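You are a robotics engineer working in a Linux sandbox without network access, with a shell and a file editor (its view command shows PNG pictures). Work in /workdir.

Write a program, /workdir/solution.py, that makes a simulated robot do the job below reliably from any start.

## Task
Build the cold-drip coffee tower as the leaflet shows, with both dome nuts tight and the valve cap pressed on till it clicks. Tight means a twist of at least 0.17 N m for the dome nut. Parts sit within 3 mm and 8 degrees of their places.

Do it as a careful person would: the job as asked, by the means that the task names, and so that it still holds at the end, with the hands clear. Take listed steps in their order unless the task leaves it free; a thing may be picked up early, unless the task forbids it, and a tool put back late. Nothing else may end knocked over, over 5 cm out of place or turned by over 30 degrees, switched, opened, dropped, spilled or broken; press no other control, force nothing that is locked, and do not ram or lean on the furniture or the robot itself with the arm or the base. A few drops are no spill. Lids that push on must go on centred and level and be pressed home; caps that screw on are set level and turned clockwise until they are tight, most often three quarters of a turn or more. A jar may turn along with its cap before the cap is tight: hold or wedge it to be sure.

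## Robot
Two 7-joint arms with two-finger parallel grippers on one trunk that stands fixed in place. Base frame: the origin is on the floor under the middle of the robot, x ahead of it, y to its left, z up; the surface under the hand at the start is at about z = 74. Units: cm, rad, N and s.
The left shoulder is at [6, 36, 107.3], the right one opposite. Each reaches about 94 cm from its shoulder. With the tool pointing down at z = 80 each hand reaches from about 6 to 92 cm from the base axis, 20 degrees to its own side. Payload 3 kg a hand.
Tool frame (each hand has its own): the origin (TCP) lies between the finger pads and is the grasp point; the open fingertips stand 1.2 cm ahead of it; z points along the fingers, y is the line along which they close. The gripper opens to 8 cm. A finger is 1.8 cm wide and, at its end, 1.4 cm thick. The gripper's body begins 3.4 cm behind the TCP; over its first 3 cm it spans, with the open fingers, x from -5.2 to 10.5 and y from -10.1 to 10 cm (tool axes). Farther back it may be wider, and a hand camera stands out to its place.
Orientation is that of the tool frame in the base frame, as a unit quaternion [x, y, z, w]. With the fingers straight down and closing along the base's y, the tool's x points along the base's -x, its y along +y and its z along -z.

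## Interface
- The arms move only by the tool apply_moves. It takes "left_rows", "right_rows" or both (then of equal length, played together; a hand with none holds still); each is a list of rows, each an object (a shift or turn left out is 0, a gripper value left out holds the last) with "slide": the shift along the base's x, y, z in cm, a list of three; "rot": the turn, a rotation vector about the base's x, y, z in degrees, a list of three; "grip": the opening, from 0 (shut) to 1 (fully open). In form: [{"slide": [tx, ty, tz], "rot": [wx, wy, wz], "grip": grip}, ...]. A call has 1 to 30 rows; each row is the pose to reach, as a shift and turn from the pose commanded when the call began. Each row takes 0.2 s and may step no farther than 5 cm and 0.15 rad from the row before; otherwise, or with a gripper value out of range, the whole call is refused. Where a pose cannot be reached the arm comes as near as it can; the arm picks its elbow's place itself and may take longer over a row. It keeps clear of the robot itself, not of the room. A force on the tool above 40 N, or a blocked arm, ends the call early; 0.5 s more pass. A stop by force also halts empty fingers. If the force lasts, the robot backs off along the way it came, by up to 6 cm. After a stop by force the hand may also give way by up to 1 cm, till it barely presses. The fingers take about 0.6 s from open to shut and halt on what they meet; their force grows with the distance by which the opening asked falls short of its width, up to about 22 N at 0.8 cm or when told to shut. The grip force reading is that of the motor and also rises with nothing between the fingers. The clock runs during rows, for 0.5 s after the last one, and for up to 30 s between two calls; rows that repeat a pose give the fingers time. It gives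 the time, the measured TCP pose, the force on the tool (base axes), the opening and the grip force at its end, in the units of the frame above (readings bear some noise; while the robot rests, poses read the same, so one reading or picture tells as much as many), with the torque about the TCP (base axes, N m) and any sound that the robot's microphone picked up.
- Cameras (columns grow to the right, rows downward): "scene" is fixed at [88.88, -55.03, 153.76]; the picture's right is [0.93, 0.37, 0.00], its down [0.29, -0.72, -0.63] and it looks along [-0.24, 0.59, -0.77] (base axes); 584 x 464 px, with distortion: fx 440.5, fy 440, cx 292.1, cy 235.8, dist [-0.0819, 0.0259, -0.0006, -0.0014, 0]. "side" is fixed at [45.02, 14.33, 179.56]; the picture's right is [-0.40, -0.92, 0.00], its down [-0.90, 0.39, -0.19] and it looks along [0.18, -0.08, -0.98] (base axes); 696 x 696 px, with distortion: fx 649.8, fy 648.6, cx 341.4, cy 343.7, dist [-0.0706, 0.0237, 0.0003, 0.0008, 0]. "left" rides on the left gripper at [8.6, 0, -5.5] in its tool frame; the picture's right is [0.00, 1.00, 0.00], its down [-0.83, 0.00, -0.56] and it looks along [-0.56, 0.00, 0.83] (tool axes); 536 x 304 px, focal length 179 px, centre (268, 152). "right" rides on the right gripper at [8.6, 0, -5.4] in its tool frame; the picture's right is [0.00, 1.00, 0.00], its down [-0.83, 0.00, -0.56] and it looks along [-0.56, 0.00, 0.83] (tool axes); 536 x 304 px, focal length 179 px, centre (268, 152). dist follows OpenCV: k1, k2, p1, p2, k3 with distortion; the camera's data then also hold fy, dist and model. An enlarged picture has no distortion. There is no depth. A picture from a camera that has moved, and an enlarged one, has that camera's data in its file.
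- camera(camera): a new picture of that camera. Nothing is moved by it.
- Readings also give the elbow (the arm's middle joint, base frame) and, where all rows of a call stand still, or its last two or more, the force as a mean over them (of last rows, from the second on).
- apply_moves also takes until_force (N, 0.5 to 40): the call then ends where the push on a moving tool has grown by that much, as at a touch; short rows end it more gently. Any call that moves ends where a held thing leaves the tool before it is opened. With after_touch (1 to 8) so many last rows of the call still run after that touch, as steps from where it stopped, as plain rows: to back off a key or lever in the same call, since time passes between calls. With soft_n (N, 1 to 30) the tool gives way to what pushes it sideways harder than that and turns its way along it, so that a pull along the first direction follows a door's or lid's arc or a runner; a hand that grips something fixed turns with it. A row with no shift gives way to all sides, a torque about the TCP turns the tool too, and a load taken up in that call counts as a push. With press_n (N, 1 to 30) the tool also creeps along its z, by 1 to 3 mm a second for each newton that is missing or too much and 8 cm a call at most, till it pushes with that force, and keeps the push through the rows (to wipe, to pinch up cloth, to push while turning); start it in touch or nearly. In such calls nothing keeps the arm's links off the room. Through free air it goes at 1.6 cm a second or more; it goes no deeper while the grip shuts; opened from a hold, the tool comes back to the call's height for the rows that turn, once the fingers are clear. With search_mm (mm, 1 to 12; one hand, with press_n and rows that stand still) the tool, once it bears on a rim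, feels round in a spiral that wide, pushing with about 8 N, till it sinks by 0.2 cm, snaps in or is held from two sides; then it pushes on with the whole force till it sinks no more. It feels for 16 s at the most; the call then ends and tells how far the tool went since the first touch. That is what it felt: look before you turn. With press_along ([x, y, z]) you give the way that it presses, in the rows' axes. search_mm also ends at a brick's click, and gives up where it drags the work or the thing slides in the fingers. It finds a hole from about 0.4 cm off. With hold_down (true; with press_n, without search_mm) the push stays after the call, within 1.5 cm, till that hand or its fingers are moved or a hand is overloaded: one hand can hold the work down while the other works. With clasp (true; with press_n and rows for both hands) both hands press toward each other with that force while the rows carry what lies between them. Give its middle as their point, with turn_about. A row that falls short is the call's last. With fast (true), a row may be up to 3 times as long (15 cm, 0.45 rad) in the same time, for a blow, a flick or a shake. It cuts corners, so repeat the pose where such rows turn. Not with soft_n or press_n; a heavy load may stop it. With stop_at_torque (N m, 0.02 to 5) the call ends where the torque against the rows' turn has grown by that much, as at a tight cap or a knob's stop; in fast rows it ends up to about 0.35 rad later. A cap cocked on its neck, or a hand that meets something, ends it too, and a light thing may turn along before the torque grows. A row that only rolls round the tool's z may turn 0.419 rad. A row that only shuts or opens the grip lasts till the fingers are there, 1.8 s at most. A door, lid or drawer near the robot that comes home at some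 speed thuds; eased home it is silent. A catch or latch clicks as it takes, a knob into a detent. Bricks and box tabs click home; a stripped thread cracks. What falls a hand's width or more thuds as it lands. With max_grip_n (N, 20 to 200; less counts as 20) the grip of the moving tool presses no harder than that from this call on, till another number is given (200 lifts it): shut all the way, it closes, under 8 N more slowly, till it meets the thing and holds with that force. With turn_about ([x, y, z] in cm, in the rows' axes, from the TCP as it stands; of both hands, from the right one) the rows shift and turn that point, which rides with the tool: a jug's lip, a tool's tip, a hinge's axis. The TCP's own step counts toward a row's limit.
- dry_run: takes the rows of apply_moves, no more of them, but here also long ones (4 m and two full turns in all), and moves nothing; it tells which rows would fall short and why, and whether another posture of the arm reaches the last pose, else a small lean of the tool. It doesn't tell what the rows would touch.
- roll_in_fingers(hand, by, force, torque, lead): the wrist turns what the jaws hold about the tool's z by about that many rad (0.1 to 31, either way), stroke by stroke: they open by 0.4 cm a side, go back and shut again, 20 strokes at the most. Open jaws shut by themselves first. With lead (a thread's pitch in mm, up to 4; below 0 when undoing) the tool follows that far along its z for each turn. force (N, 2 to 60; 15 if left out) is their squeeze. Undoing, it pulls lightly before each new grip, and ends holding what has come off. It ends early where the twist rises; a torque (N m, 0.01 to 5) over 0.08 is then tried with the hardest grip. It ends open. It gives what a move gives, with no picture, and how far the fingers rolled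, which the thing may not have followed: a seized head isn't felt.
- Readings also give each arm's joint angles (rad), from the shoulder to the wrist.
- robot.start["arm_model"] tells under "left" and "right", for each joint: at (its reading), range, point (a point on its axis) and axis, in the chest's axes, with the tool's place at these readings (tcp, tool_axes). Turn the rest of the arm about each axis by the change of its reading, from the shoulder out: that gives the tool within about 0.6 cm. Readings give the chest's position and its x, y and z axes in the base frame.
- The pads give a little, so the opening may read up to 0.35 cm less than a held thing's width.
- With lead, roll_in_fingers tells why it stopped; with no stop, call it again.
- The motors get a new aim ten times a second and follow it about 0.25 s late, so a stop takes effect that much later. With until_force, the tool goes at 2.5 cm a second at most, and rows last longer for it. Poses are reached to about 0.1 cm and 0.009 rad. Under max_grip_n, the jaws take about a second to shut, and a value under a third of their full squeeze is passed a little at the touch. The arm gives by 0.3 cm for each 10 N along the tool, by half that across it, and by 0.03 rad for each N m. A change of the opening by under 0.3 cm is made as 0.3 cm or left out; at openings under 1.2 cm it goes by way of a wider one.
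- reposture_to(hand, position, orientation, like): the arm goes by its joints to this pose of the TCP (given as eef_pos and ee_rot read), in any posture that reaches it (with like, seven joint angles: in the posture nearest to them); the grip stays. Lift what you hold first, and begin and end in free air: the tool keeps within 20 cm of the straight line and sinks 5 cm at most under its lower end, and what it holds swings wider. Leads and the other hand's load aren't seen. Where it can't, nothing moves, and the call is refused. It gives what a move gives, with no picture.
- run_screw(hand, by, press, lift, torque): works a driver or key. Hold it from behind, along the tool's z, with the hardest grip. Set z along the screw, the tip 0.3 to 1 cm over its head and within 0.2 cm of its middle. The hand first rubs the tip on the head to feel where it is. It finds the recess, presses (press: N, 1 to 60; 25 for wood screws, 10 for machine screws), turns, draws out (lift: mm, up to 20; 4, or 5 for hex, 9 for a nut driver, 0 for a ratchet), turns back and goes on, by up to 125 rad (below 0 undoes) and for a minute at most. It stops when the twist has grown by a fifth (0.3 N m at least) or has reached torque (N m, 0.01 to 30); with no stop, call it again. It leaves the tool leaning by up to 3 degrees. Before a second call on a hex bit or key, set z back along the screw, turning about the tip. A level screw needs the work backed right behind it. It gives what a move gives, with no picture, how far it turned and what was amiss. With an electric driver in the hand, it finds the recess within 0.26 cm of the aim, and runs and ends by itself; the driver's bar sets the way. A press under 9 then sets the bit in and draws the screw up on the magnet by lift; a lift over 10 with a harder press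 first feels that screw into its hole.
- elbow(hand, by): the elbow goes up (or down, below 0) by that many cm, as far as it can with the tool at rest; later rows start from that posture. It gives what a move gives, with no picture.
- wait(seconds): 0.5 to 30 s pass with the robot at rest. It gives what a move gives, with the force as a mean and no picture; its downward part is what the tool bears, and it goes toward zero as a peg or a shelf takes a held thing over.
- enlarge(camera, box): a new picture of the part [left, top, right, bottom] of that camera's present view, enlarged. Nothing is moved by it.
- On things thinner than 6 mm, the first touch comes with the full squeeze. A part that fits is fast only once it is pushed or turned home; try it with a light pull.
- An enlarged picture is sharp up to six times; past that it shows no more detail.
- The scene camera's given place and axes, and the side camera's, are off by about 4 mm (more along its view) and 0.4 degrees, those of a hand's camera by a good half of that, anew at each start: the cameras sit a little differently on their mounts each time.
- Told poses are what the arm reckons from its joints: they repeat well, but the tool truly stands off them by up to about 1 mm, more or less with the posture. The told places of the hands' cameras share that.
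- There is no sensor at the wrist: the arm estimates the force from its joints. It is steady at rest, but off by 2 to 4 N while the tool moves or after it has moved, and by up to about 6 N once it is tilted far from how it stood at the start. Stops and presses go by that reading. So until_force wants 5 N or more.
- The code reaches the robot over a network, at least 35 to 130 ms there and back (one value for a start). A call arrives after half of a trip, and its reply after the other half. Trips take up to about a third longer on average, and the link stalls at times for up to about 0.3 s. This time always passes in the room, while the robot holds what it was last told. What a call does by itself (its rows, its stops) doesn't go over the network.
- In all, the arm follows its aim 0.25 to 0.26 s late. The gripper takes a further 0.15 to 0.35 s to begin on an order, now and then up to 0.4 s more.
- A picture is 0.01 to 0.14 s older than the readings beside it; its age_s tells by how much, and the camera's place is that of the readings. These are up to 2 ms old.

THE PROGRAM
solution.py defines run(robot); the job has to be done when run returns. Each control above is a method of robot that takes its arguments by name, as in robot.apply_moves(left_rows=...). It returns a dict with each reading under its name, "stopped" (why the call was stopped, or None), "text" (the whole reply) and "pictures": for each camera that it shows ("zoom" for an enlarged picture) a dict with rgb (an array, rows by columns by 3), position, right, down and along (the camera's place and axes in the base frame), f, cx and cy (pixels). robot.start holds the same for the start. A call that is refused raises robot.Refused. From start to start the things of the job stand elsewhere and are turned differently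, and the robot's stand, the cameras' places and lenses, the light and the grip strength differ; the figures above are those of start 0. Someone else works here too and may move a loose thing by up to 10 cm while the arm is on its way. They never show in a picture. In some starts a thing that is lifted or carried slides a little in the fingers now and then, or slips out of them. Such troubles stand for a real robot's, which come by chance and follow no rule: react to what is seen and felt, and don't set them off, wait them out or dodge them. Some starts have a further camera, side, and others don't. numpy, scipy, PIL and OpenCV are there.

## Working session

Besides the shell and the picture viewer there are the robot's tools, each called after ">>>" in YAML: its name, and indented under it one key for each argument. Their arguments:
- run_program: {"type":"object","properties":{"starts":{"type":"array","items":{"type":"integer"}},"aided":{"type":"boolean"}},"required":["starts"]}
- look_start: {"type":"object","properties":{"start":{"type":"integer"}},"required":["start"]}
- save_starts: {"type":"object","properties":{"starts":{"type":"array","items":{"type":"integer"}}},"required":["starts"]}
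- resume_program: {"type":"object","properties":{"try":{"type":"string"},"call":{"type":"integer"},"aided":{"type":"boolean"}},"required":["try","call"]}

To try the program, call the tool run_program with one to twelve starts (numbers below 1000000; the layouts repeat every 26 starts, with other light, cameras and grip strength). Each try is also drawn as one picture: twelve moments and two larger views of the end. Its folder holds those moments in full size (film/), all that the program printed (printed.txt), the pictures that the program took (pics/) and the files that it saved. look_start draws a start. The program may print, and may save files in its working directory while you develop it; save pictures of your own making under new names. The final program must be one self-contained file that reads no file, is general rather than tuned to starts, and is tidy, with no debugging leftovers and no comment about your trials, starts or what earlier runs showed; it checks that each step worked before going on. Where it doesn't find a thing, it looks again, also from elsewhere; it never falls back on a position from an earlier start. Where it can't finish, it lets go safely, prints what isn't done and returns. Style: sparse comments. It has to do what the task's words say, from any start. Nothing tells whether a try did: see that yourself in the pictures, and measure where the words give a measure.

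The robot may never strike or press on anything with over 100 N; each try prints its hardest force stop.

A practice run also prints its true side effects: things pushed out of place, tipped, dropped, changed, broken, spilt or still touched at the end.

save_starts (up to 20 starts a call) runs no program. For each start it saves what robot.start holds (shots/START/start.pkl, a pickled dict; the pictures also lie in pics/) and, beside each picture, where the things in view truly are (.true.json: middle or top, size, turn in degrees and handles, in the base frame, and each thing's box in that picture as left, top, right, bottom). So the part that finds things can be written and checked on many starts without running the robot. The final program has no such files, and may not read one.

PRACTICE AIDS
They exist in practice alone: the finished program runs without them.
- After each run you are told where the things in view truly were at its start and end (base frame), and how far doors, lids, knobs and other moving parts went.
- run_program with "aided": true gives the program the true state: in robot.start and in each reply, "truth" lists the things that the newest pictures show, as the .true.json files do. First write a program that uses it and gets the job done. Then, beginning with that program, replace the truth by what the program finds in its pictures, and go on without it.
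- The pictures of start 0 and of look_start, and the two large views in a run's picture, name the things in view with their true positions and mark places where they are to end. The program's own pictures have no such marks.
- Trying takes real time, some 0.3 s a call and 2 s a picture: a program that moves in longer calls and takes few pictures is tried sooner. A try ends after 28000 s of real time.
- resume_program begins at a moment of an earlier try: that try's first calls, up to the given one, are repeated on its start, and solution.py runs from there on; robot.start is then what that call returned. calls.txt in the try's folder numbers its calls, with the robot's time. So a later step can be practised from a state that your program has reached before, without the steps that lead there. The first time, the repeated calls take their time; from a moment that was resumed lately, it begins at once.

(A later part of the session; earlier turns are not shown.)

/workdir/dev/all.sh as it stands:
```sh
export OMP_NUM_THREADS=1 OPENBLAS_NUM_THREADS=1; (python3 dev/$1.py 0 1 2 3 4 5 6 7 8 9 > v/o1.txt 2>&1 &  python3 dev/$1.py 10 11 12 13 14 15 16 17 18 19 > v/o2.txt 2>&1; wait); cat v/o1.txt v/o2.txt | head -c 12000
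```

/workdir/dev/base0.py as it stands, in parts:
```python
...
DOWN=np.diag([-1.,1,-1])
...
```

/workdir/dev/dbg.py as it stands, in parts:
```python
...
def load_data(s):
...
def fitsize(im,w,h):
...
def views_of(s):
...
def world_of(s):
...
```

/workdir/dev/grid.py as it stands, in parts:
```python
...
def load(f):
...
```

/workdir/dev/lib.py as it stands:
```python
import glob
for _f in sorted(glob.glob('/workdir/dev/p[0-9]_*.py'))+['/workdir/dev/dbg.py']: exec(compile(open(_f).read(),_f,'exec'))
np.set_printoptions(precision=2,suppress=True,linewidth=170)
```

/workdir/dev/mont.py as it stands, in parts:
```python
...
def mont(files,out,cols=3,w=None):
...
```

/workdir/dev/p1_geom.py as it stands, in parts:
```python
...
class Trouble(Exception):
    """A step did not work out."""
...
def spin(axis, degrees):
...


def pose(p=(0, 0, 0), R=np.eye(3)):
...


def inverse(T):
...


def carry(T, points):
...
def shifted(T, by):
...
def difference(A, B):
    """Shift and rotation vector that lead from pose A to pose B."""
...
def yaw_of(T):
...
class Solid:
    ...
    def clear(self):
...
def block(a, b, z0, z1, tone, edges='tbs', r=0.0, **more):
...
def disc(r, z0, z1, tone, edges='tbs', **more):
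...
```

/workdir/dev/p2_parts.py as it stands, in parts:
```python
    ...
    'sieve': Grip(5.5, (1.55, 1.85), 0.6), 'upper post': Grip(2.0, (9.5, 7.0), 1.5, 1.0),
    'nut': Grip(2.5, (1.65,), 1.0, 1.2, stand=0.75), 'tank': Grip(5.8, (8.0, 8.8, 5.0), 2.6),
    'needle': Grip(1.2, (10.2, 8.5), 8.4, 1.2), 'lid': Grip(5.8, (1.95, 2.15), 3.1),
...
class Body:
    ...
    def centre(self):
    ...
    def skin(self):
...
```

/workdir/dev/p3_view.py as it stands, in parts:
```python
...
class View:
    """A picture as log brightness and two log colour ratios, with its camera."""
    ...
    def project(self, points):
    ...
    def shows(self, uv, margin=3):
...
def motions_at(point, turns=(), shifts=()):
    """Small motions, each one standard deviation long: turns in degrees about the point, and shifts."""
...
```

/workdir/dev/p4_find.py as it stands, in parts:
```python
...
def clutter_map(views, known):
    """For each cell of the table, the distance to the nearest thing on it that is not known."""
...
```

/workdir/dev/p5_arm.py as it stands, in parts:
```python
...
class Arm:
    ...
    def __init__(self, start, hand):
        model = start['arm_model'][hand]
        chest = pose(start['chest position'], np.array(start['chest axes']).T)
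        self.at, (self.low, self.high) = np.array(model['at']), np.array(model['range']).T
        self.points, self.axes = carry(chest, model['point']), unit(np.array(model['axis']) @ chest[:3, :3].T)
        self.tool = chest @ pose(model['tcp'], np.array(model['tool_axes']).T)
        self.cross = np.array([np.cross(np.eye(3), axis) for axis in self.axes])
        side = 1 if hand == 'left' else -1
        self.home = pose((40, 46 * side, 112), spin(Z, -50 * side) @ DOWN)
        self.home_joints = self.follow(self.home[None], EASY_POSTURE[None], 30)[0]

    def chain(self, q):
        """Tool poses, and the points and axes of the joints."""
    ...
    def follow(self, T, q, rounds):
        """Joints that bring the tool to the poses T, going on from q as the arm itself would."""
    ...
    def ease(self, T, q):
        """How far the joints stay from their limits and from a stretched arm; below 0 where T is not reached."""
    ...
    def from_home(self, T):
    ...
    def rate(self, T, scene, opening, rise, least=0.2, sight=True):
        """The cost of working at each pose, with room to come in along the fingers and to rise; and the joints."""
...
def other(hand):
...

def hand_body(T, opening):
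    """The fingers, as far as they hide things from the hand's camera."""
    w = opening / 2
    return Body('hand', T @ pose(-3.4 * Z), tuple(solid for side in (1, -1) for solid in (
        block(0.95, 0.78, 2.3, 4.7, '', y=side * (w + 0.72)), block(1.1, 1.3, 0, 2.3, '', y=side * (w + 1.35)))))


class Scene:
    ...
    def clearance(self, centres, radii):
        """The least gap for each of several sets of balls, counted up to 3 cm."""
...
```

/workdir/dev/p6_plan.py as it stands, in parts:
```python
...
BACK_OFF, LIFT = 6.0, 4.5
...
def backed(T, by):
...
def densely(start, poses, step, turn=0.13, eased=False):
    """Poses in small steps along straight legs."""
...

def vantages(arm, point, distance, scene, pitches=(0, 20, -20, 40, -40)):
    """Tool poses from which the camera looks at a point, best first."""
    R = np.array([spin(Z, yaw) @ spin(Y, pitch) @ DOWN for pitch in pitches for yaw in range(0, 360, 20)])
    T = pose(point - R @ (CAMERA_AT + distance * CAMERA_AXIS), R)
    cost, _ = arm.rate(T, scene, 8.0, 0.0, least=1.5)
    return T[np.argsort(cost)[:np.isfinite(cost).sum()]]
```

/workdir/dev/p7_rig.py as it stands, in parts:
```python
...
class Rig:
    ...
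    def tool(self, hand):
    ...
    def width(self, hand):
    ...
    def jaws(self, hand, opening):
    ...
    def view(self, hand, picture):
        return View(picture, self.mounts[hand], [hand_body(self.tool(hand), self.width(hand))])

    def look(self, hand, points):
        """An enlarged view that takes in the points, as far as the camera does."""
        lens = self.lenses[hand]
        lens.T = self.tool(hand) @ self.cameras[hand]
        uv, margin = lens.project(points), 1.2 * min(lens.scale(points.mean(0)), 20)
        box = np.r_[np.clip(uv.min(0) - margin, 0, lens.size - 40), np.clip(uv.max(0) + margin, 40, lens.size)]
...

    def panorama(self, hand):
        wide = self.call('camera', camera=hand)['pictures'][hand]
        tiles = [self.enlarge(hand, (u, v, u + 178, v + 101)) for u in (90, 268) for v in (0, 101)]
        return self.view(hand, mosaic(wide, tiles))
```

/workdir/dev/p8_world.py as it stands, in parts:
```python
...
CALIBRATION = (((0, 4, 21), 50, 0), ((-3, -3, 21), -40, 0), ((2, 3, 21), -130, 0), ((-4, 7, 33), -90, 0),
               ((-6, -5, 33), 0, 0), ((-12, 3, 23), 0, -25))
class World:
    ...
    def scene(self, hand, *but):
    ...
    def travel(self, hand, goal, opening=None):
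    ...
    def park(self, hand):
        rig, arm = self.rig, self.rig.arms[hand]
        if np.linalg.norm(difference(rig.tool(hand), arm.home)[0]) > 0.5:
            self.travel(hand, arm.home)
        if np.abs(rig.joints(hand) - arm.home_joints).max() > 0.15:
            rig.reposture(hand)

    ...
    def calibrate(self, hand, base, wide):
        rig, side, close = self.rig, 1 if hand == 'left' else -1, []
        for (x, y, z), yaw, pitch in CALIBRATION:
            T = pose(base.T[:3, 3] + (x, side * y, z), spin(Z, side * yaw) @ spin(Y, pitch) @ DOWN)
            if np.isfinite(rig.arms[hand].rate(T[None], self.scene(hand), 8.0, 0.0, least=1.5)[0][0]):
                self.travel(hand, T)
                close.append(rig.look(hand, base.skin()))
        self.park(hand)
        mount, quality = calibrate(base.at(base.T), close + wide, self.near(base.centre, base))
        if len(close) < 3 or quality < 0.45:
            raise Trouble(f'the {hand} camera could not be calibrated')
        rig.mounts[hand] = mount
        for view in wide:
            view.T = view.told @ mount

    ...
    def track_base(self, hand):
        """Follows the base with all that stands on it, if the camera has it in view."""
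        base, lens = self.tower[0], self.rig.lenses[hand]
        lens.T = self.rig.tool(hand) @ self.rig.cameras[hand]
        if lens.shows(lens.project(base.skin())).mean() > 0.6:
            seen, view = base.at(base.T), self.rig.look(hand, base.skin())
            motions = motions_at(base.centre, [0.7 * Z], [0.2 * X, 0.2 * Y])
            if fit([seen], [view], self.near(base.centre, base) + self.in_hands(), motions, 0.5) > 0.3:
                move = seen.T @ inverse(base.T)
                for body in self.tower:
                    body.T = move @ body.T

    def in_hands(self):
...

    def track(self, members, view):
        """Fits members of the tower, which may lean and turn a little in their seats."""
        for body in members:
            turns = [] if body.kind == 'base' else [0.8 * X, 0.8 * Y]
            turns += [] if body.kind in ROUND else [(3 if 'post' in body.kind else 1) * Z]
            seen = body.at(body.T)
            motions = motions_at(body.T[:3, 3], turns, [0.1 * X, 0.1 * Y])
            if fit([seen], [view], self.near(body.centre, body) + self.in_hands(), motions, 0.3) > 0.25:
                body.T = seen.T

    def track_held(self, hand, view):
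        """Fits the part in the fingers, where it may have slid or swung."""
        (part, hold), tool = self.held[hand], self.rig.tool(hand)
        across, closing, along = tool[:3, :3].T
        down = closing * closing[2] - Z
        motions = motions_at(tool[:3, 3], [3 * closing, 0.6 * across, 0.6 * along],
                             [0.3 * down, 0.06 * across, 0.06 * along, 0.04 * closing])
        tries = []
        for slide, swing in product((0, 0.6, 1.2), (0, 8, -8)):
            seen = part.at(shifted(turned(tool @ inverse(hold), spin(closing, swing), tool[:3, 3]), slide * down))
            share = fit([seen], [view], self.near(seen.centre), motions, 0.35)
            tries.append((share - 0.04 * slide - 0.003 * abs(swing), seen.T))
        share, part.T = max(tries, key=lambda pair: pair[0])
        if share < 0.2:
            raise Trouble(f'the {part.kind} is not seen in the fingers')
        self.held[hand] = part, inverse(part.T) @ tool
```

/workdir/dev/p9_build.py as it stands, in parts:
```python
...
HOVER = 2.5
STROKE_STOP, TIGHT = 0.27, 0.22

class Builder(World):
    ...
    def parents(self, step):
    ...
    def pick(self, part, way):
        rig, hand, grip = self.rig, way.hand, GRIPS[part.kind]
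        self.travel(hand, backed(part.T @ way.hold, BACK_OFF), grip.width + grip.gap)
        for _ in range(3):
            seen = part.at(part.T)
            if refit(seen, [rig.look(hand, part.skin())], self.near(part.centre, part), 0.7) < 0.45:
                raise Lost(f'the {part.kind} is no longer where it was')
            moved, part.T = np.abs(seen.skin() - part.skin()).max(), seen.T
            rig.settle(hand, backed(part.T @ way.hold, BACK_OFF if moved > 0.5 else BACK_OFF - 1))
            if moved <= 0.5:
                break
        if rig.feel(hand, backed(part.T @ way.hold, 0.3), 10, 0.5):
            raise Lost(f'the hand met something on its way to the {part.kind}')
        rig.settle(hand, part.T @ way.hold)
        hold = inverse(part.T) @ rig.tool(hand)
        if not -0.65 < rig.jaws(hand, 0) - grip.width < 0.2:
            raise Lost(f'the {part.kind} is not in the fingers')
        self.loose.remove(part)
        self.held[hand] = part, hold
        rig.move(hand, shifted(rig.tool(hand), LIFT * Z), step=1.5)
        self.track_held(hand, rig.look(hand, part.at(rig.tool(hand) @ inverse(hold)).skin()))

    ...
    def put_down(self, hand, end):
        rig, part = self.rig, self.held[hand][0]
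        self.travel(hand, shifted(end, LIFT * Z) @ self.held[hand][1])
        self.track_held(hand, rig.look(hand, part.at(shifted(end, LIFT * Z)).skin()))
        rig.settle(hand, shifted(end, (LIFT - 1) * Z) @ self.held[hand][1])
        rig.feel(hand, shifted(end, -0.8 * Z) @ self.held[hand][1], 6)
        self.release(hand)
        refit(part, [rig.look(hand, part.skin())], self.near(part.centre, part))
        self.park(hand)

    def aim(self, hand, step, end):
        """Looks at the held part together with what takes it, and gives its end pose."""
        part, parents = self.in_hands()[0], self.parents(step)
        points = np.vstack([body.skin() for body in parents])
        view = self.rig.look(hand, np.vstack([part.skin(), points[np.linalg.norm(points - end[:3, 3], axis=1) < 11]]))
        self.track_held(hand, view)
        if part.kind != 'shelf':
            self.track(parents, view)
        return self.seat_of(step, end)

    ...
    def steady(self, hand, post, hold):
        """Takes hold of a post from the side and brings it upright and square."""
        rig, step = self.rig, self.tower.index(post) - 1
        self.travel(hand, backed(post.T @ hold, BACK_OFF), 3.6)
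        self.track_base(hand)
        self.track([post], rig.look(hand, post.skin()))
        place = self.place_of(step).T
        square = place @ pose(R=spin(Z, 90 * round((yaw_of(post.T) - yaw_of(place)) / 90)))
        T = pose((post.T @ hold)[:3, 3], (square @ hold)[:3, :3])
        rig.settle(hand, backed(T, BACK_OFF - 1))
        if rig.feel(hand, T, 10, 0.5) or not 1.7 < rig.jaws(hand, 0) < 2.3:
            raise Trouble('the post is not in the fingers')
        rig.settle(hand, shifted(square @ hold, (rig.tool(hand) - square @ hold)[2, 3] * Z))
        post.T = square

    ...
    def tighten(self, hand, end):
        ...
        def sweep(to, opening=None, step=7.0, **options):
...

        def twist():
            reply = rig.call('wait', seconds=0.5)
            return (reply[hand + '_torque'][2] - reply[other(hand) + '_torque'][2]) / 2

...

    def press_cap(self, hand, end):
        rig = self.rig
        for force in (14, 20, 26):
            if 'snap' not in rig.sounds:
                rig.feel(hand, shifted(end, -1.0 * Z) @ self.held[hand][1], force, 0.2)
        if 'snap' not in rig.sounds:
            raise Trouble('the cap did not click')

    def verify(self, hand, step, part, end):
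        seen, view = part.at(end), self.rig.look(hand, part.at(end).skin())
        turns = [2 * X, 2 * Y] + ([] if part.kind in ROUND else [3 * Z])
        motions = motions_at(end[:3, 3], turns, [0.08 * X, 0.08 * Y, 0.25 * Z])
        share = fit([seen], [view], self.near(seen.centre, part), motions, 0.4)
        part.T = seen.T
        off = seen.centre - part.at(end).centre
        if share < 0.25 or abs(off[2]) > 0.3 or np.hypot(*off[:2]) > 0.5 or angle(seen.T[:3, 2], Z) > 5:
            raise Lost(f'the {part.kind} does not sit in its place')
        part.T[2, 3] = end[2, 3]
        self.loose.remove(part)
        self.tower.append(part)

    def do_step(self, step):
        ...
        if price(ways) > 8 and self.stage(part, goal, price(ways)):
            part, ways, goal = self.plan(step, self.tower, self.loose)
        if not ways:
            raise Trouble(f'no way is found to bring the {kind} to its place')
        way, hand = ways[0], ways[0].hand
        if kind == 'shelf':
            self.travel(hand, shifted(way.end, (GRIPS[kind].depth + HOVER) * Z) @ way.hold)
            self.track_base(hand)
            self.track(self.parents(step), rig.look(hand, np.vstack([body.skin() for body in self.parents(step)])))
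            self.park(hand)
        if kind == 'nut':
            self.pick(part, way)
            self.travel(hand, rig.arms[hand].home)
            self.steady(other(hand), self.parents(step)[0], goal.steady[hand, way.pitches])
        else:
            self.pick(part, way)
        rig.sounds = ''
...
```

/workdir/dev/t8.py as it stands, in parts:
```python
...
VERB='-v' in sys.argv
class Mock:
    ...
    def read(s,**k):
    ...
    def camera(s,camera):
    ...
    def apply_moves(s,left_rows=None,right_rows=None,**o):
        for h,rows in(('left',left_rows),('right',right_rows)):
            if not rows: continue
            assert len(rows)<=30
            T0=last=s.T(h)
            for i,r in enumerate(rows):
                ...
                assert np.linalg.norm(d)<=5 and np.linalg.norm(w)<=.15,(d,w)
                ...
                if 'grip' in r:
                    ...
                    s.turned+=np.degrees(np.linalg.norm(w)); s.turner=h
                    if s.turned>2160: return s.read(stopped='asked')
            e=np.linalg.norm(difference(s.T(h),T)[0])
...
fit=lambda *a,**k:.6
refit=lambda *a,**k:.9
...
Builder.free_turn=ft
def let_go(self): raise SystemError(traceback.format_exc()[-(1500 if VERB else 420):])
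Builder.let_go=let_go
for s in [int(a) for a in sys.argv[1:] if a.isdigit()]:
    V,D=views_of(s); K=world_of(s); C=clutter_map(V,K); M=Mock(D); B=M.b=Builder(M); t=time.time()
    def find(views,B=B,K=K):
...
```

View /workdir/start0/pics/000_scene.png

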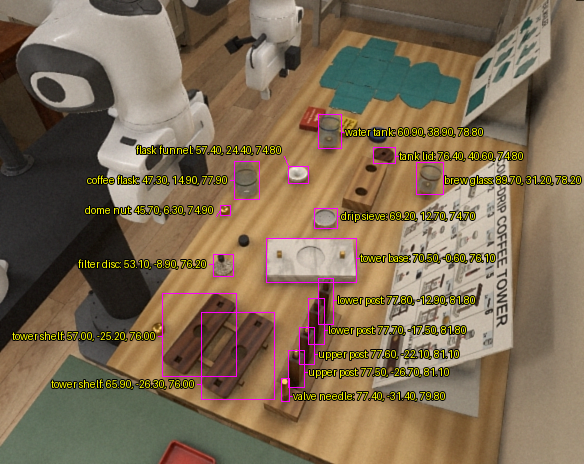

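```bash
cd /workdir; python3 - <<'E'
import re
def sub(f,a,b,n=1):
    s=open(f).read(); assert s.count(a)>=1,(f,a); open(f,'w').write(s.replace(a,b) if n==0 else s.replace(a,b,n))
f='dev/p5_arm.py'
sub(f,"spin(Z, -50 * side) @ DOWN)","spin(Z, -50 * side) @ spin(Y, -35) @ DOWN)")
sub(f,'''def hand_body(T, opening):
    """The fingers, as far as they hide things from the hand's camera."""
    w = opening / 2
    return Body('hand', T @ pose(-3.4 * Z), tuple(solid for side in (1, -1) for solid in (
        block(0.95, 0.78, 2.3, 4.7, '', y=side * (w + 0.72)), block(1.1, 1.3, 0, 2.3, '', y=side * (w + 1.35)))))
''','''def hand_body(T, opening, whole):
    """The fingers, or the whole hand, as far as they hide things from a camera."""
    solids = [block(a, b, z0, z1, '', y=side * (opening / 2 + y)) for side in (1, -1)
              for a, b, z0, z1, y in ((0.95, 0.78, 28.9, 31.3, 0.72), (1.1, 1.3, 26.6, 28.9, 1.35))]
    if whole:
        solids += [block(2.7, 10.2, 16, 26.6, ''), block(8, 2.2, 20, 25.6, '', x=2.7), disc(4.8, 0, 16, '')]
    return Body('hand', backed(T, 30), tuple(solids))
''')
f='dev/p6_plan.py'
s=open(f).read(); s=s[:s.index('def vantages')]+'''def vantages(arm, point, distance, scene, count):
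    """Tool poses from which the camera looks at a point from different sides."""
    R = np.array([spin(Z, yaw) @ spin(Y, pitch) @ DOWN for pitch in (0, 15, -15, -30) for yaw in range(0, 360, 15)])
    T = pose(point - R @ (CAMERA_AT + distance * CAMERA_AXIS), R)
    cost, q = arm.rate(T, scene, 8.0, 0.0, least=2.0)
    rolls = q[cost < 4, 6]
    if not len(rolls):
        return []
    return [T[np.argmin(cost + 3 * np.abs(q[:, 6] - roll))] for roll in np.linspace(*np.quantile(rolls, (0.1, 0.9)), count)]
'''
open(f,'w').write(s)
f='dev/p7_rig.py'
sub(f,'''        return View(picture, self.mounts[hand], [hand_body(self.tool(hand), self.width(hand))])

    def look(self, hand, points):
        """An enlarged view that takes in the points, as far as the camera does."""
        lens = self.lenses[hand]
        lens.T = self.tool(hand) @ self.cameras[hand]
''','''        return View(picture, self.mounts[hand], [hand_body(self.tool(h), self.width(h), h != hand) for h in HANDS])

    def lens(self, hand):
        self.lenses[hand].T = self.tool(hand) @ self.cameras[hand]
        return self.lenses[hand]

    def sees(self, hand, points):
        return self.lens(hand).shows(self.lens(hand).project(points)).mean() > 0.6

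    def look(self, hand, points):
        """An enlarged view that takes in the points, as far as the camera does."""
        lens = self.lens(hand)
''')
sub(f,'''    def panorama(''','''    def watch(self, hand, points):
        """Views of the points from the working hand and, from the side, from the other one."""
        return [self.look(h, points) for h in (hand, other(hand)) if h == hand or self.sees(h, points)]

    def panorama(''')
f='dev/p8_world.py'
s=open(f).read()
s=re.sub(r"# Where a camera is taken.*?-25\)\)\n","",s,flags=re.S); open(f,'w').write(s)
sub(f,"            self.travel(hand, arm.home)\n","            self.travel(hand, arm.home, 8.0)\n")
sub(f,'''        rig, side, close = self.rig, 1 if hand == 'left' else -1, []
        for (x, y, z), yaw, pitch in CALIBRATION:
            T = pose(base.T[:3, 3] + (x, side * y, z), spin(Z, side * yaw) @ spin(Y, pitch) @ DOWN)
            if np.isfinite(rig.arms[hand].rate(T[None], self.scene(hand), 8.0, 0.0, least=1.5)[0][0]):
                self.travel(hand, T)
                close.append(rig.look(hand, base.skin()))
        self.park(hand)
''','''        rig, close = self.rig, []
        near, far = (vantages(rig.arms[hand], base.centre, distance, self.scene(hand), 3) for distance in (27, 41))
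        for T in near + far[::-1]:
            self.travel(hand, T)
            close.append(rig.look(hand, base.skin()))
        self.park(hand)
        close.append(rig.look(hand, base.skin()))
''')
sub(f,"len(close) < 3","len(close) < 4")
sub(f,'''        base, lens = self.tower[0], self.rig.lenses[hand]
        lens.T = self.rig.tool(hand) @ self.rig.cameras[hand]
        if lens.shows(lens.project(base.skin())).mean() > 0.6:
''','''        base = self.tower[0]
        if self.rig.sees(hand, base.skin()):
''')
sub(f,"def track(self, members, view):","def track(self, members, views):")
sub(f,"if fit([seen], [view], self.near(body.centre, body) + self.in_hands(), motions, 0.3)","if fit([seen], views, self.near(body.centre, body) + self.in_hands(), motions, 0.3)")
sub(f,"def track_held(self, hand, view):","def track_held(self, hand, views):")
sub(f,'''        motions = motions_at(tool[:3, 3], [3 * closing, 0.6''','''        large = part.radius > 2
        motions = motions_at(tool[:3, 3], [(2 if large else 0.7) * closing, 0.6''')
sub(f,"product((0, 0.6, 1.2), (0, 8, -8)):","product((0, 0.6, 1.2), (0, 8, -8) if large else (0,)):")
sub(f,'''fit([seen], [view], self.near(seen.centre), motions, 0.35)
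            tries.append((share - 0.04 * slide - 0.003 * abs(swing), seen.T))''','''fit([seen], views, self.near(seen.centre), motions, 0.35)
            tries.append((share - 0.06 * bool(slide) - 0.06 * bool(swing), seen.T))''')
f='dev/p9_build.py'
sub(f,"self.track_held(hand, rig.look(hand, part.at(rig.tool(hand) @ inverse(hold)).skin()))","self.track_held(hand, rig.watch(hand, self.in_hands()[0].skin()))")
sub(f,"self.track_held(hand, rig.look(hand, part.at(shifted(end, LIFT * Z)).skin()))","self.track_held(hand, rig.watch(hand, self.in_hands()[0].skin()))")
sub(f,'''        view = self.rig.look(hand, np.vstack([part.skin(), points[np.linalg.norm(points - end[:3, 3], axis=1) < 11]]))
        self.track_held(hand, view)
        if part.kind != 'shelf':
            self.track(parents, view)''','''        views = self.rig.watch(hand, np.vstack([part.skin(), points[np.linalg.norm(points - end[:3, 3], axis=1) < 11]]))
        self.track_held(hand, views)
        if part.kind != 'shelf':
            self.track(parents, views)''')
sub(f,"self.track([post], rig.look(hand, post.skin()))","self.track([post], rig.watch(hand, post.skin()))")
sub(f,"self.track(self.parents(step), rig.look(hand, np","self.track(self.parents(step), rig.watch(hand, np")
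sub(f,"seen, view = part.at(end), self.rig.look(hand, part.at(end).skin())","seen, views = part.at(end), self.rig.watch(hand, part.at(end).skin())")
sub(f,"share = fit([seen], [view], self.near(seen.centre, part), motions, 0.4)","share = fit([seen], views, self.near(seen.centre, part), motions, 0.4)")
sub(f,"if refit(seen, [rig.look(hand, part.skin())],","if refit(seen, rig.watch(hand, part.skin()),")
sub(f,"STROKE_STOP, TIGHT = 0.27, 0.22","TIGHT = 0.195")
s=open(f).read(); a=s.index("        def twist():"); b=s.index("    def press_cap")
s=s[:a]+'''        def regrip():
            rig.jaws(hand, 3.7)
            reached = sweep(back, 3.7)[1]
            if not 2.25 < rig.jaws(hand, 0) < 2.7:
                raise Trouble('the nut is not in the fingers')
            return reached

        stops = 0
        while stops < 2 and total < 8.5 * 360:
            stopped, reached = sweep(12 - forth, stop_at_torque=TIGHT)
            stops = stops + 1 if stopped and total > 4 * 360 else 0
            total, at = total + max(at - reached, 20), reached
            at = regrip()
        at = sweep(back - 35, step=3.0)[1]
        if not stops:
            raise Trouble('the nut does not get tight')

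'''+s[b:]
open(f,'w').write(s)
sub('dev/p2_parts.py',"stand=0.75","stand=0.65")
E
sed -i 's/if s.turned>2160: return/if s.turned>2340: return/' dev/t8.py
sed -i 's/^Rig.panorama=.*/&\nRig.look=lambda self,hand,p:View(self.enlarge(hand,[0,0,1,1]))/' dev/t8.py
time sh dev/all.sh t8 | cut -c1-620
```

```text
0 tower 17 sim 1038 real 21 nut r c7.0 lean 10/9 | t55 | t70 | nut l c3.4 lean 0/0 | t150 | t170
1 tower 17 sim 1075 real 22 glass l c2.5 lean 25/13 STAGE | nut r c6.2 lean 20/20 | t85 | t50 | nut r c5.9 lean 0/0 | t90 | t30
2 tower 17 sim 987 real 21 nut r c4.0 lean 0/0 | t170 | t155 | nut r c4.6 lean 0/0 | t95 | t170
Trying again: no clear way
3 tower 9 sim 385 real 17 nut l c1.4 lean 0/0 STAGE |  + HOVER))
    ~~~~~~~~~~~^^^^^^^^^^^^^^^^^^^^^^^^^^^^^^^^
  File "/workdir/dev/p8_world.py", line 34, in travel
    for T in rig.arms[hand].route(rig.joints(hand), rig.tool(hand), goal, self.scene(hand), balls):
             ~~~~~~~~~~~~~~~~~~~~^^^^^^^^^^^^^^^^^^^^^^^^^^^^^^^^^^^^^^^^^^^^^^^^^^^^^^^^^^^^^^^^^
  File "/workdir/dev/p5_arm.py", line 127, in route
    raise Trouble('no clear way')
Trouble: no clear way

Trying again: no clear way
4 tower 13 sim 886 real 21 nut r c3.6 lean 0/0 | t170 | t20 | nut l c7.0 lean 20/20 | t115 | t130 |  + HOVER))
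    ~~~~~~~~~~~^^^^^^^^^^^^^^^^^^^^^^^^^^^^^^^^
  File "/workdir/dev/p8_world.py", line 34, in travel
    for T in rig.arms[hand].route(rig.joints(hand), rig.tool(hand), goal, self.scene(hand), balls):
             ~~~~~~~~~~~~~~~~~~~~^^^^^^^^^^^^^^^^^^^^^^^^^^^^^^^^^^^^^^^^^^^^^^^^^^^^^^^^^^^^^^^^^
  File "/workdir/dev/p5_arm.py", line 127, in route
    raise Trouble('no clear way')
Trouble: no clear way

Trying again: no clear way
5 tower 13 sim 893 real 24 nut r c3.7 lean 0/0 | t60 | t170 | nut l c6.7 lean 10/10 | t110 | t170 |  + HOVER))
    ~~~~~~~~~~~^^^^^^^^^^^^^^^^^^^^^^^^^^^^^^^^
  File "/workdir/dev/p8_world.py", line 34, in travel
    for T in rig.arms[hand].route(rig.joints(hand), rig.tool(hand), goal, self.scene(hand), balls):
             ~~~~~~~~~~~~~~~~~~~~^^^^^^^^^^^^^^^^^^^^^^^^^^^^^^^^^^^^^^^^^^^^^^^^^^^^^^^^^^^^^^^^^
  File "/workdir/dev/p5_arm.py", line 127, in route
    raise Trouble('no clear way')
Trouble: no clear way

Trying again: no clear way
6 tower 0 sim 142 real 18 nut r c3.7 lean 10/10 STAGE | tank l c7.4 lean 21/50 STAGE | (hand, arm.home, 8.0)
    ~~~~~~~~~~~^^^^^^^^^^^^^^^^^^^^^
  File "/workdir/dev/p8_world.py", line 34, in travel
    for T in rig.arms[hand].route(rig.joints(hand), rig.tool(hand), goal, self.scene(hand), balls):
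             ~~~~~~~~~~~~~~~~~~~~^^^^^^^^^^^^^^^^^^^^^^^^^^^^^^^^^^^^^^^^^^^^^^^^^^^^^^^^^^^^^^^^^
  File "/workdir/dev/p5_arm.py", line 127, in route
    raise Trouble('no clear way')
Trouble: no clear way

7 tower 17 sim 1036 real 21 tank l c6.1 lean 30/30 STAGE | nut r c3.8 lean 0/0 | t155 | t135 | nut l c7.2 lean 20/19 | t55 | t70
Trying again: no way is found to bring the nut to its place
8 tower 12 sim 664 real 45 nut r c3.3 lean 0/0 | t55 | t170 | Traceback (most recent call last):
  File "/workdir/dev/p9_build.py", line 294, in build
    self.do_step(len(self.tower) - 1)
    ~~~~~~~~~~~~^^^^^^^^^^^^^^^^^^^^^
  File "/workdir/dev/p9_build.py", line 246, in do_step
    raise Trouble(f'no way is found to bring the {kind} to its place')
Trouble: no way is found to bring the nut to its place

Trying again: no clear way
9 tower 12 sim 672 real 19 nut r c3.4 lean 0/0 | t40 | t170 | nut l c6.4 lean 10/10 | rms[hand].home)
    ~~~~~~~~~~~^^^^^^^^^^^^^^^^^^^^^^^^^^^
  File "/workdir/dev/p8_world.py", line 34, in travel
    for T in rig.arms[hand].route(rig.joints(hand), rig.tool(hand), goal, self.scene(hand), balls):
             ~~~~~~~~~~~~~~~~~~~~^^^^^^^^^^^^^^^^^^^^^^^^^^^^^^^^^^^^^^^^^^^^^^^^^^^^^^^^^^^^^^^^^
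  File "/workdir/dev/p5_arm.py", line 127, in route
    raise Trouble('no clear way')
Trouble: no clear way

Trying again: no clear way
10 tower 6 sim 252 real 12 (hand, arm.home, 8.0)
    ~~~~~~~~~~~^^^^^^^^^^^^^^^^^^^^^
  File "/workdir/dev/p8_world.py", line 34, in travel
    for T in rig.arms[hand].route(rig.joints(hand), rig.tool(hand), goal, self.scene(hand), balls):
             ~~~~~~~~~~~~~~~~~~~~^^^^^^^^^^^^^^^^^^^^^^^^^^^^^^^^^^^^^^^^^^^^^^^^^^^^^^^^^^^^^^^^^
  File "/workdir/dev/p5_arm.py", line 127, in route
    raise Trouble('no clear way')
Trouble: no clear way

Trying again: no way is found to bring the nut to its place
11 tower 11 sim 427 real 38 Traceback (most recent call last):
  File "/workdir/dev/p9_build.py", line 294, in build
    self.do_step(len(self.tower) - 1)
    ~~~~~~~~~~~~^^^^^^^^^^^^^^^^^^^^^
  File "/workdir/dev/p9_build.py", line 246, in do_step
    raise Trouble(f'no way is found to bring the {kind} to its place')
Trouble: no way is found to bring the nut to its place

12 tower 17 sim 1065 real 24 sieve l c3.0 lean 10/10 STAGE | tank l c7.0 lean 14/50 STAGE | nut r c4.3 lean 0/0 | t170 | t45 | nut l c3.4 lean 0/0 | t170 | t55
13 tower 17 sim 1077 real 21 sieve r c1.7 lean 0/0 STAGE | cap r c1.9 lean 0/0 STAGE | nut r c3.0 lean 0/0 | t170 | t30 | nut r c5.4 lean 0/0 | t30 | t90
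14 tower 17 sim 1047 real 21 cap r c3.3 lean 10/10 STAGE | nut r c2.5 lean 0/0 | t95 | t170 | nut l c5.8 lean 10/9 | t65 | t80
15 tower 17 sim 1037 real 20 nut r c4.0 lean 0/0 | t120 | t25 | nut r c5.3 lean 0/0 | t105 | t15
Trying again: no clear way
16 tower 7 sim 329 real 17 glass l c5.4 lean 14/51 STAGE | sieve r c7.1 lean 30/30 |  + HOVER))
    ~~~~~~~~~~~^^^^^^^^^^^^^^^^^^^^^^^^^^^^^^^^
  File "/workdir/dev/p8_world.py", line 34, in travel
    for T in rig.arms[hand].route(rig.joints(hand), rig.tool(hand), goal, self.scene(hand), balls):
             ~~~~~~~~~~~~~~~~~~~~^^^^^^^^^^^^^^^^^^^^^^^^^^^^^^^^^^^^^^^^^^^^^^^^^^^^^^^^^^^^^^^^^
  File "/workdir/dev/p5_arm.py", line 127, in route
    raise Trouble('no clear way')
Trouble: no clear way

Trying again: no way is found to bring the tank to its place
17 tower 13 sim 958 real 20 shelf r c7.2 lean 10/10 STAGE | nut l c4.9 lean 0/0 | t15 | t105 | nut l c5.0 lean 10/10 | t110 | t45 | Traceback (most recent call last):
  File "/workdir/dev/p9_build.py", line 294, in build
    self.do_step(len(self.tower) - 1)
    ~~~~~~~~~~~~^^^^^^^^^^^^^^^^^^^^^
  File "/workdir/dev/p9_build.py", line 246, in do_step
    raise Trouble(f'no way is found to bring the {kind} to its place')
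Trouble: no way is found to bring the tank to its place

Trying again: no clear way
18 tower 7 sim 367 real 15 nut r c1.5 lean 0/0 STAGE | cap r c2.5 lean 10/10 STAGE | sieve r c7.6 lean 30/30 |  + HOVER))
    ~~~~~~~~~~~^^^^^^^^^^^^^^^^^^^^^^^^^^^^^^^^
  File "/workdir/dev/p8_world.py", line 34, in travel
    for T in rig.arms[hand].route(rig.joints(hand), rig.tool(hand), goal, self.scene(hand), balls):
             ~~~~~~~~~~~~~~~~~~~~^^^^^^^^^^^^^^^^^^^^^^^^^^^^^^^^^^^^^^^^^^^^^^^^^^^^^^^^^^^^^^^^^
  File "/workdir/dev/p5_arm.py", line 127, in route
    raise Trouble('no clear way')
Trouble: no clear way

Trying again: no clear way
19 tower 0 sim 131 real 14 glass l c5.4 lean 21/50 STAGE | lid l c7.5 lean 30/30 STAGE | (hand, arm.home, 8.0)
    ~~~~~~~~~~~^^^^^^^^^^^^^^^^^^^^^
  File "/workdir/dev/p8_world.py", line 34, in travel
    for T in rig.arms[hand].route(rig.joints(hand), rig.tool(hand), goal, self.scene(hand), balls):
             ~~~~~~~~~~~~~~~~~~~~^^^^^^^^^^^^^^^^^^^^^^^^^^^^^^^^^^^^^^^^^^^^^^^^^^^^^^^^^^^^^^^^^
  File "/workdir/dev/p5_arm.py", line 127, in route
    raise Trouble('no clear way')
Trouble: no clear way

real	3m56.462s
user	7m22.817s
sys	0m1.159s
```

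```bash
cd /workdir; python3 - <<'E'
s=open('dev/t8.py').read()
s=s.replace("def let_go(self): raise SystemError(traceback.format_exc()[-(1500 if VERB else 420):])","""def let_go(self): raise SystemError(traceback.format_exc()[-1500:] if VERB else '>'.join(f.name for f in traceback.extract_tb(sys.exc_info()[2])))
_route=Arm.route; ROUTES=[]
def route(self,*a):
    ROUTES.append((self,)+a); pickle.dump(ROUTES,open('/workdir/v/routes%d.pkl'%s,'wb')); return _route(self,*a)
if '-r' in sys.argv or os.environ.get('ROUTES'): Arm.route=route""")
s=s.replace("    V,D=views_of(s); K=world_of(s); C=clutter_map(V,K);","    ROUTES.clear(); D=load_data(s); K=world_of(s); cf='/workdir/v/clutter%d.npy'%s\n    if not os.path.exists(cf): np.save(cf,clutter_map(views_of(s)[0],K))\n    C=np.load(cf);")
open('dev/t8.py','w').write(s)
E
export OMP_NUM_THREADS=1 OPENBLAS_NUM_THREADS=1; (python3 dev/t8.py -r 3 4 5 6 9 >v/o1.txt 2>&1 & python3 dev/t8.py -r 10 16 18 19 >v/o2.txt 2>&1; wait); cat v/o1.txt v/o2.txt | cut -c1-200
cat > dev/tmp.py <<'E'
exec(open('/workdir/dev/lib.py').read())
for s in (3,4,5,6,9,10,16,18,19):
    arm,q,A,B,scene,balls=pickle.load(open('/workdir/v/routes%d.pkl'%s,'rb'))[-1]
    qg=arm.from_home(B[None])
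    P=densely(A,[B],2.,.1); J=np.array(list(accumulate(P,lambda q,T:arm.follow(T[None],q,2),initial=q[None]))[1:])[:,0]
    print(s,A[:3,3],B[:3,3],'ends',scene.clearance(carry(np.array([A,B]),balls[:,:3]),balls[:,3]),scene.clearance(*arm.balls(np.array([q,qg[0]]))),'ease',arm.ease(np.array([A,B]),np.array([q,qg[0]])),'rot %d'%np.degrees(np.linalg.norm(difference(A,B)[1])))
    print('   q',q,'qg',qg[0],'end',J[-1],'min ease %.2f'%arm.ease(P,J).min(), J[arm.ease(P,J).argmin()])
print(arm.low,arm.high,arm.home_joints)
E
python3 dev/tmp.py | cut -c1-260
```

```text
Trying again: no clear way
3 tower 9 sim 385 real 17 nut l c1.4 lean 0/0 STAGE | build>do_step>insert>travel>route>route
Trying again: no clear way
4 tower 13 sim 886 real 21 nut r c3.6 lean 0/0 | t170 | t20 | nut l c7.0 lean 20/20 | t115 | t130 | build>do_step>insert>travel>route>route
Trying again: no clear way
5 tower 13 sim 893 real 24 nut r c3.7 lean 0/0 | t60 | t170 | nut l c6.7 lean 10/10 | t110 | t170 | build>do_step>insert>travel>route>route
Trying again: no clear way
6 tower 0 sim 142 real 18 nut r c3.7 lean 10/10 STAGE | tank l c7.4 lean 21/50 STAGE | build>stage>put_down>park>travel>route>route
Trying again: no clear way
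9 tower 12 sim 672 real 19 nut r c3.4 lean 0/0 | t40 | t170 | nut l c6.4 lean 10/10 | build>do_step>travel>route>route
Trying again: no clear way
10 tower 6 sim 252 real 13 build>do_step>park>travel>route>route
Trying again: no clear way
16 tower 7 sim 329 real 17 glass l c5.4 lean 14/51 STAGE | sieve r c7.1 lean 30/30 | build>do_step>insert>travel>route>route
Trying again: no clear way
18 tower 7 sim 367 real 15 nut r c1.5 lean 0/0 STAGE | cap r c2.5 lean 10/10 STAGE | sieve r c7.6 lean 30/30 | build>do_step>insert>travel>route>route
Trying again: no clear way
19 tower 0 sim 131 real 13 glass l c5.4 lean 21/50 STAGE | lid l c7.5 lean 30/30 STAGE | build>stage>put_down>park>travel>route>route
3 [ 74.21 -38.49  89.02] [ 56.76  -9.83 102.31] ends [2.5  2.55] [3. 3.] ease [0.39 0.05] rot 1
   q [-0.1   0.61  0.08  1.67 -0.06  0.86  1.61] qg [-1.89 -0.17  2.34  2.05  0.15  0.98  1.95] end [ 0.21  0.12  0.27  2.05 -0.04  0.98  2.08] min ease -0.08 [ 0.21  0.12  0.27  2.05 -0.04  0.98  2.08]
4 [74.51  2.   87.35] [ 63.56  -1.63 111.57] ends [1.94 2.5 ] [2.81 3.  ] ease [0.31 0.5 ] rot 15
   q [ 0.51  1.05 -0.31  0.99  0.81  1.34 -2.04] qg [ 0.57  0.57 -0.19  1.18  0.58  1.62 -2.  ] end [ 0.66  0.58 -0.34  1.17  0.66  1.65 -2.03] min ease 0.36 [ 0.53  1.   -0.32  1.04  0.8   1.35 -2.05]
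5 [77.67 -1.99 86.67] [ 64.54  -0.74 110.79] ends [1.98 2.5 ] [2.69 3.  ] ease [0.28 0.69] rot 12
   q [0.24 1.11 0.09 0.96 0.77 1.19 1.25] qg [0.05 0.48 0.38 1.45 0.62 1.37 1.31] end [0.25 0.46 0.12 1.44 0.73 1.42 1.26] min ease 0.35 [0.24 1.04 0.09 1.03 0.77 1.19 1.24]
6 [ 44.95 -16.    82.1 ] [ 40.  46. 112.] ends [3. 3.] [3. 3.] ease [0.34 0.24] rot 143
   q [ 2.13  1.31 -1.06  2.01  0.73  0.21 -2.22] qg [-0.09 -0.8  -0.4   2.71  0.35  1.02 -1.44] end [ 2.28  0.74 -2.86  2.66  0.81  1.3  -1.82] min ease -1.00 [ 2.4   0.81 -2.86  2.74  0.82  1.2  -1.86]
9 [ 58.15 -13.24  79.96] [ 40.  46. 112.] ends [1.31 3.  ] [-0.49  3.  ] ease [0.81 0.24] rot 120
   q [ 0.81  0.84 -0.04  1.55 -0.2   0.67 -1.94] qg [-0.09 -0.8  -0.4   2.71  0.35  1.02 -1.44] end [-0.12 -0.79 -0.38  2.71  0.37  1.03 -1.46] min ease 0.16 [ 0.14 -0.65 -0.24  2.8   0.43  0.78 -1.64]
10 [60.14 -7.15 96.23] [ 40.  46. 112.] ends [3. 3.] [3. 3.] ease [0.66 0.25] rot 116
   q [ 1.57  0.99 -0.95  1.47 -0.31  1.18 -1.26] qg [-0.09 -0.8  -0.4   2.71  0.35  1.02 -1.44] end [ 2.33  0.74 -2.86  2.67  0.78  1.28 -1.8 ] min ease -1.00 [ 2.86  0.6  -2.67  2.69  0.33  0.74 -1.36]
16 [78.24  7.13 80.31] [64.5  15.2  99.13] ends [0.72 2.5 ] [3. 3.] ease [0.12 0.36] rot 44
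   q [ 0.57  1.22 -0.14  0.93  0.76  0.75  1.87] qg [0.29 0.88 0.53 1.11 0.13 1.16 1.64] end [ 0.63  0.82 -0.04  1.09  0.59  1.24  1.45] min ease 0.18 [ 0.57  1.16 -0.13  0.98  0.75  0.77  1.82]
18 [ 82.82 -10.68  80.22] [68.48 -8.66 99.11] ends [0.95 2.5 ] [2.9 3. ] ease [0.21 0.42] rot 0
   q [0.18 1.21 0.09 0.89 0.52 0.99 1.5 ] qg [0.   0.44 0.36 1.78 0.47 0.84 1.57] end [0.21 0.42 0.12 1.77 0.59 0.88 1.51] min ease 0.36 [0.18 1.11 0.09 1.04 0.53 0.95 1.48]
19 [62.    5.   81.35] [ 40.  46. 112.] ends [3. 3.] [3. 3.] ease [0.54 0.24] rot 75
   q [ 1.33  1.1  -0.93  1.55  0.42  1.15 -1.19] qg [-0.09 -0.8  -0.4   2.71  0.35  1.02 -1.44] end [ 2.26  0.74 -2.86  2.66  0.82  1.31 -1.82] min ease -1.00 [ 2.26  0.74 -2.86  2.66  0.82  1.31 -1.82]
[-2.86 -1.73 -2.86  0.1  -2.86 -0.58 -3.65] [2.86 1.73 2.86 3.04 2.86 3.12 2.08] [-0.09 -0.8  -0.4   2.71  0.35  1.02 -1.44]
```

```bash
cd /workdir; cat > dev/tmp.py <<'E'
exec(open('/workdir/dev/lib.py').read())
D=load_data(0)
for h,side in (('left',1),('right',-1)):
  arm=Arm(D['start'],h)
  for p,yaw,pitch in (((56,48,104),-70,35),((58,46,102),-72,35),((60,46,104),-75,35),((62,46,102),-80,35),((62,46,102),-80,40),((58,44,100),-72,40)):
    T=pose((p[0],p[1]*side,p[2]),spin(Z,yaw*side)@spin(Y,-pitch)@DOWN)
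    q=arm.follow(T[None],np.array([[0,.5,0,1.8,0,1,-.6]]),30)
    print(h,p,yaw,pitch,q[0],'ease %.2f'%arm.ease(T[None],q)[0],'wrist',arm.chain(q)[1][0,4],'cam',carry(T,CAMERA_AT))
print(np.array([[*world_of(s)[0].centre[:2],yaw_of(world_of(s)[0].T)] for s in range(20)]).T.round(0))
ims=[fitsize(cv2.imread(f'shots/{s}/pics/000_scene.png'),250,200) for s in range(20)]
mont(ims,'v/a.png',5)
E
python3 dev/tmp.py | cut -c1-260
```

```text
left (56, 48, 104) -70 35 [-0.46 -0.03  0.04  2.23  0.7   1.1  -2.02] ease 0.73 wrist [ 45.54  53.52 123.13] cam [ 52.51  57.58 103.57]
left (58, 46, 102) -72 35 [-0.48  0.04  0.12  2.2   0.71  1.06 -2.03] ease 0.76 wrist [ 47.79  51.83 121.18] cam [ 54.85  55.7  101.57]
left (60, 46, 104) -75 35 [-0.48  0.08  0.13  2.1   0.67  1.13 -2.01] ease 0.86 wrist [ 50.02  52.45 123.1 ] cam [ 57.36  55.85 103.57]
left (62, 46, 102) -80 35 [-0.52  0.18  0.18  2.01  0.63  1.15 -2.06] ease 0.95 wrist [ 52.86  53.02 121.32] cam [ 60.23  56.04 101.57]
left (62, 46, 102) -80 40 [-0.55  0.2   0.19  2.    0.7   1.2  -2.11] ease 0.96 wrist [ 52.84  54.39 120.75] cam [ 60.24  55.97 100.69]
left (58, 44, 100) -72 40 [-0.52  0.07  0.17  2.24  0.82  1.04 -2.11] ease 0.72 wrist [ 47.75  51.05 118.74] cam [54.87 53.63 98.69]
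right (56, 48, 104) -70 35 [-0.46 -0.03  0.04  2.23  0.7   1.1  -2.02] ease 0.73 wrist [ 45.53 -53.53 123.13] cam [ 52.51 -57.58 103.57]
right (58, 46, 102) -72 35 [-0.48  0.04  0.12  2.2   0.71  1.06 -2.03] ease 0.75 wrist [ 47.79 -51.84 121.18] cam [ 54.85 -55.7  101.57]
right (60, 46, 104) -75 35 [-0.48  0.08  0.12  2.1   0.67  1.13 -2.01] ease 0.86 wrist [ 50.02 -52.46 123.1 ] cam [ 57.36 -55.85 103.57]
right (62, 46, 102) -80 35 [-0.52  0.18  0.18  2.01  0.63  1.15 -2.06] ease 0.95 wrist [ 52.86 -53.03 121.32] cam [ 60.23 -56.04 101.57]
right (62, 46, 102) -80 40 [-0.55  0.2   0.19  2.    0.7   1.2  -2.11] ease 0.96 wrist [ 52.84 -54.4  120.75] cam [ 60.24 -55.97 100.69]
right (58, 44, 100) -72 40 [-0.52  0.07  0.17  2.24  0.82  1.04 -2.11] ease 0.72 wrist [ 47.75 -51.05 118.74] cam [ 54.87 -53.63  98.69]
[[ 71.  77.  68.  57.  64.  65.  73.  73.  75.  62.  63.  65.  68.  60.  70.  47.  64.  76.  68.  74.]
 [ -1.  -4.  -3.  -3.  -2.  -1.  -3.  -4. -10.   2.  -3.   6.   2. -15.  -5.  -4.  15.   7.  -9.  -3.]
 [ 21.  95.   8.  90.  90.  88.  57.  92. 169.  85.  22.  45.  87.  90.  91. 103.  90.  85.  91.  88.]]
```

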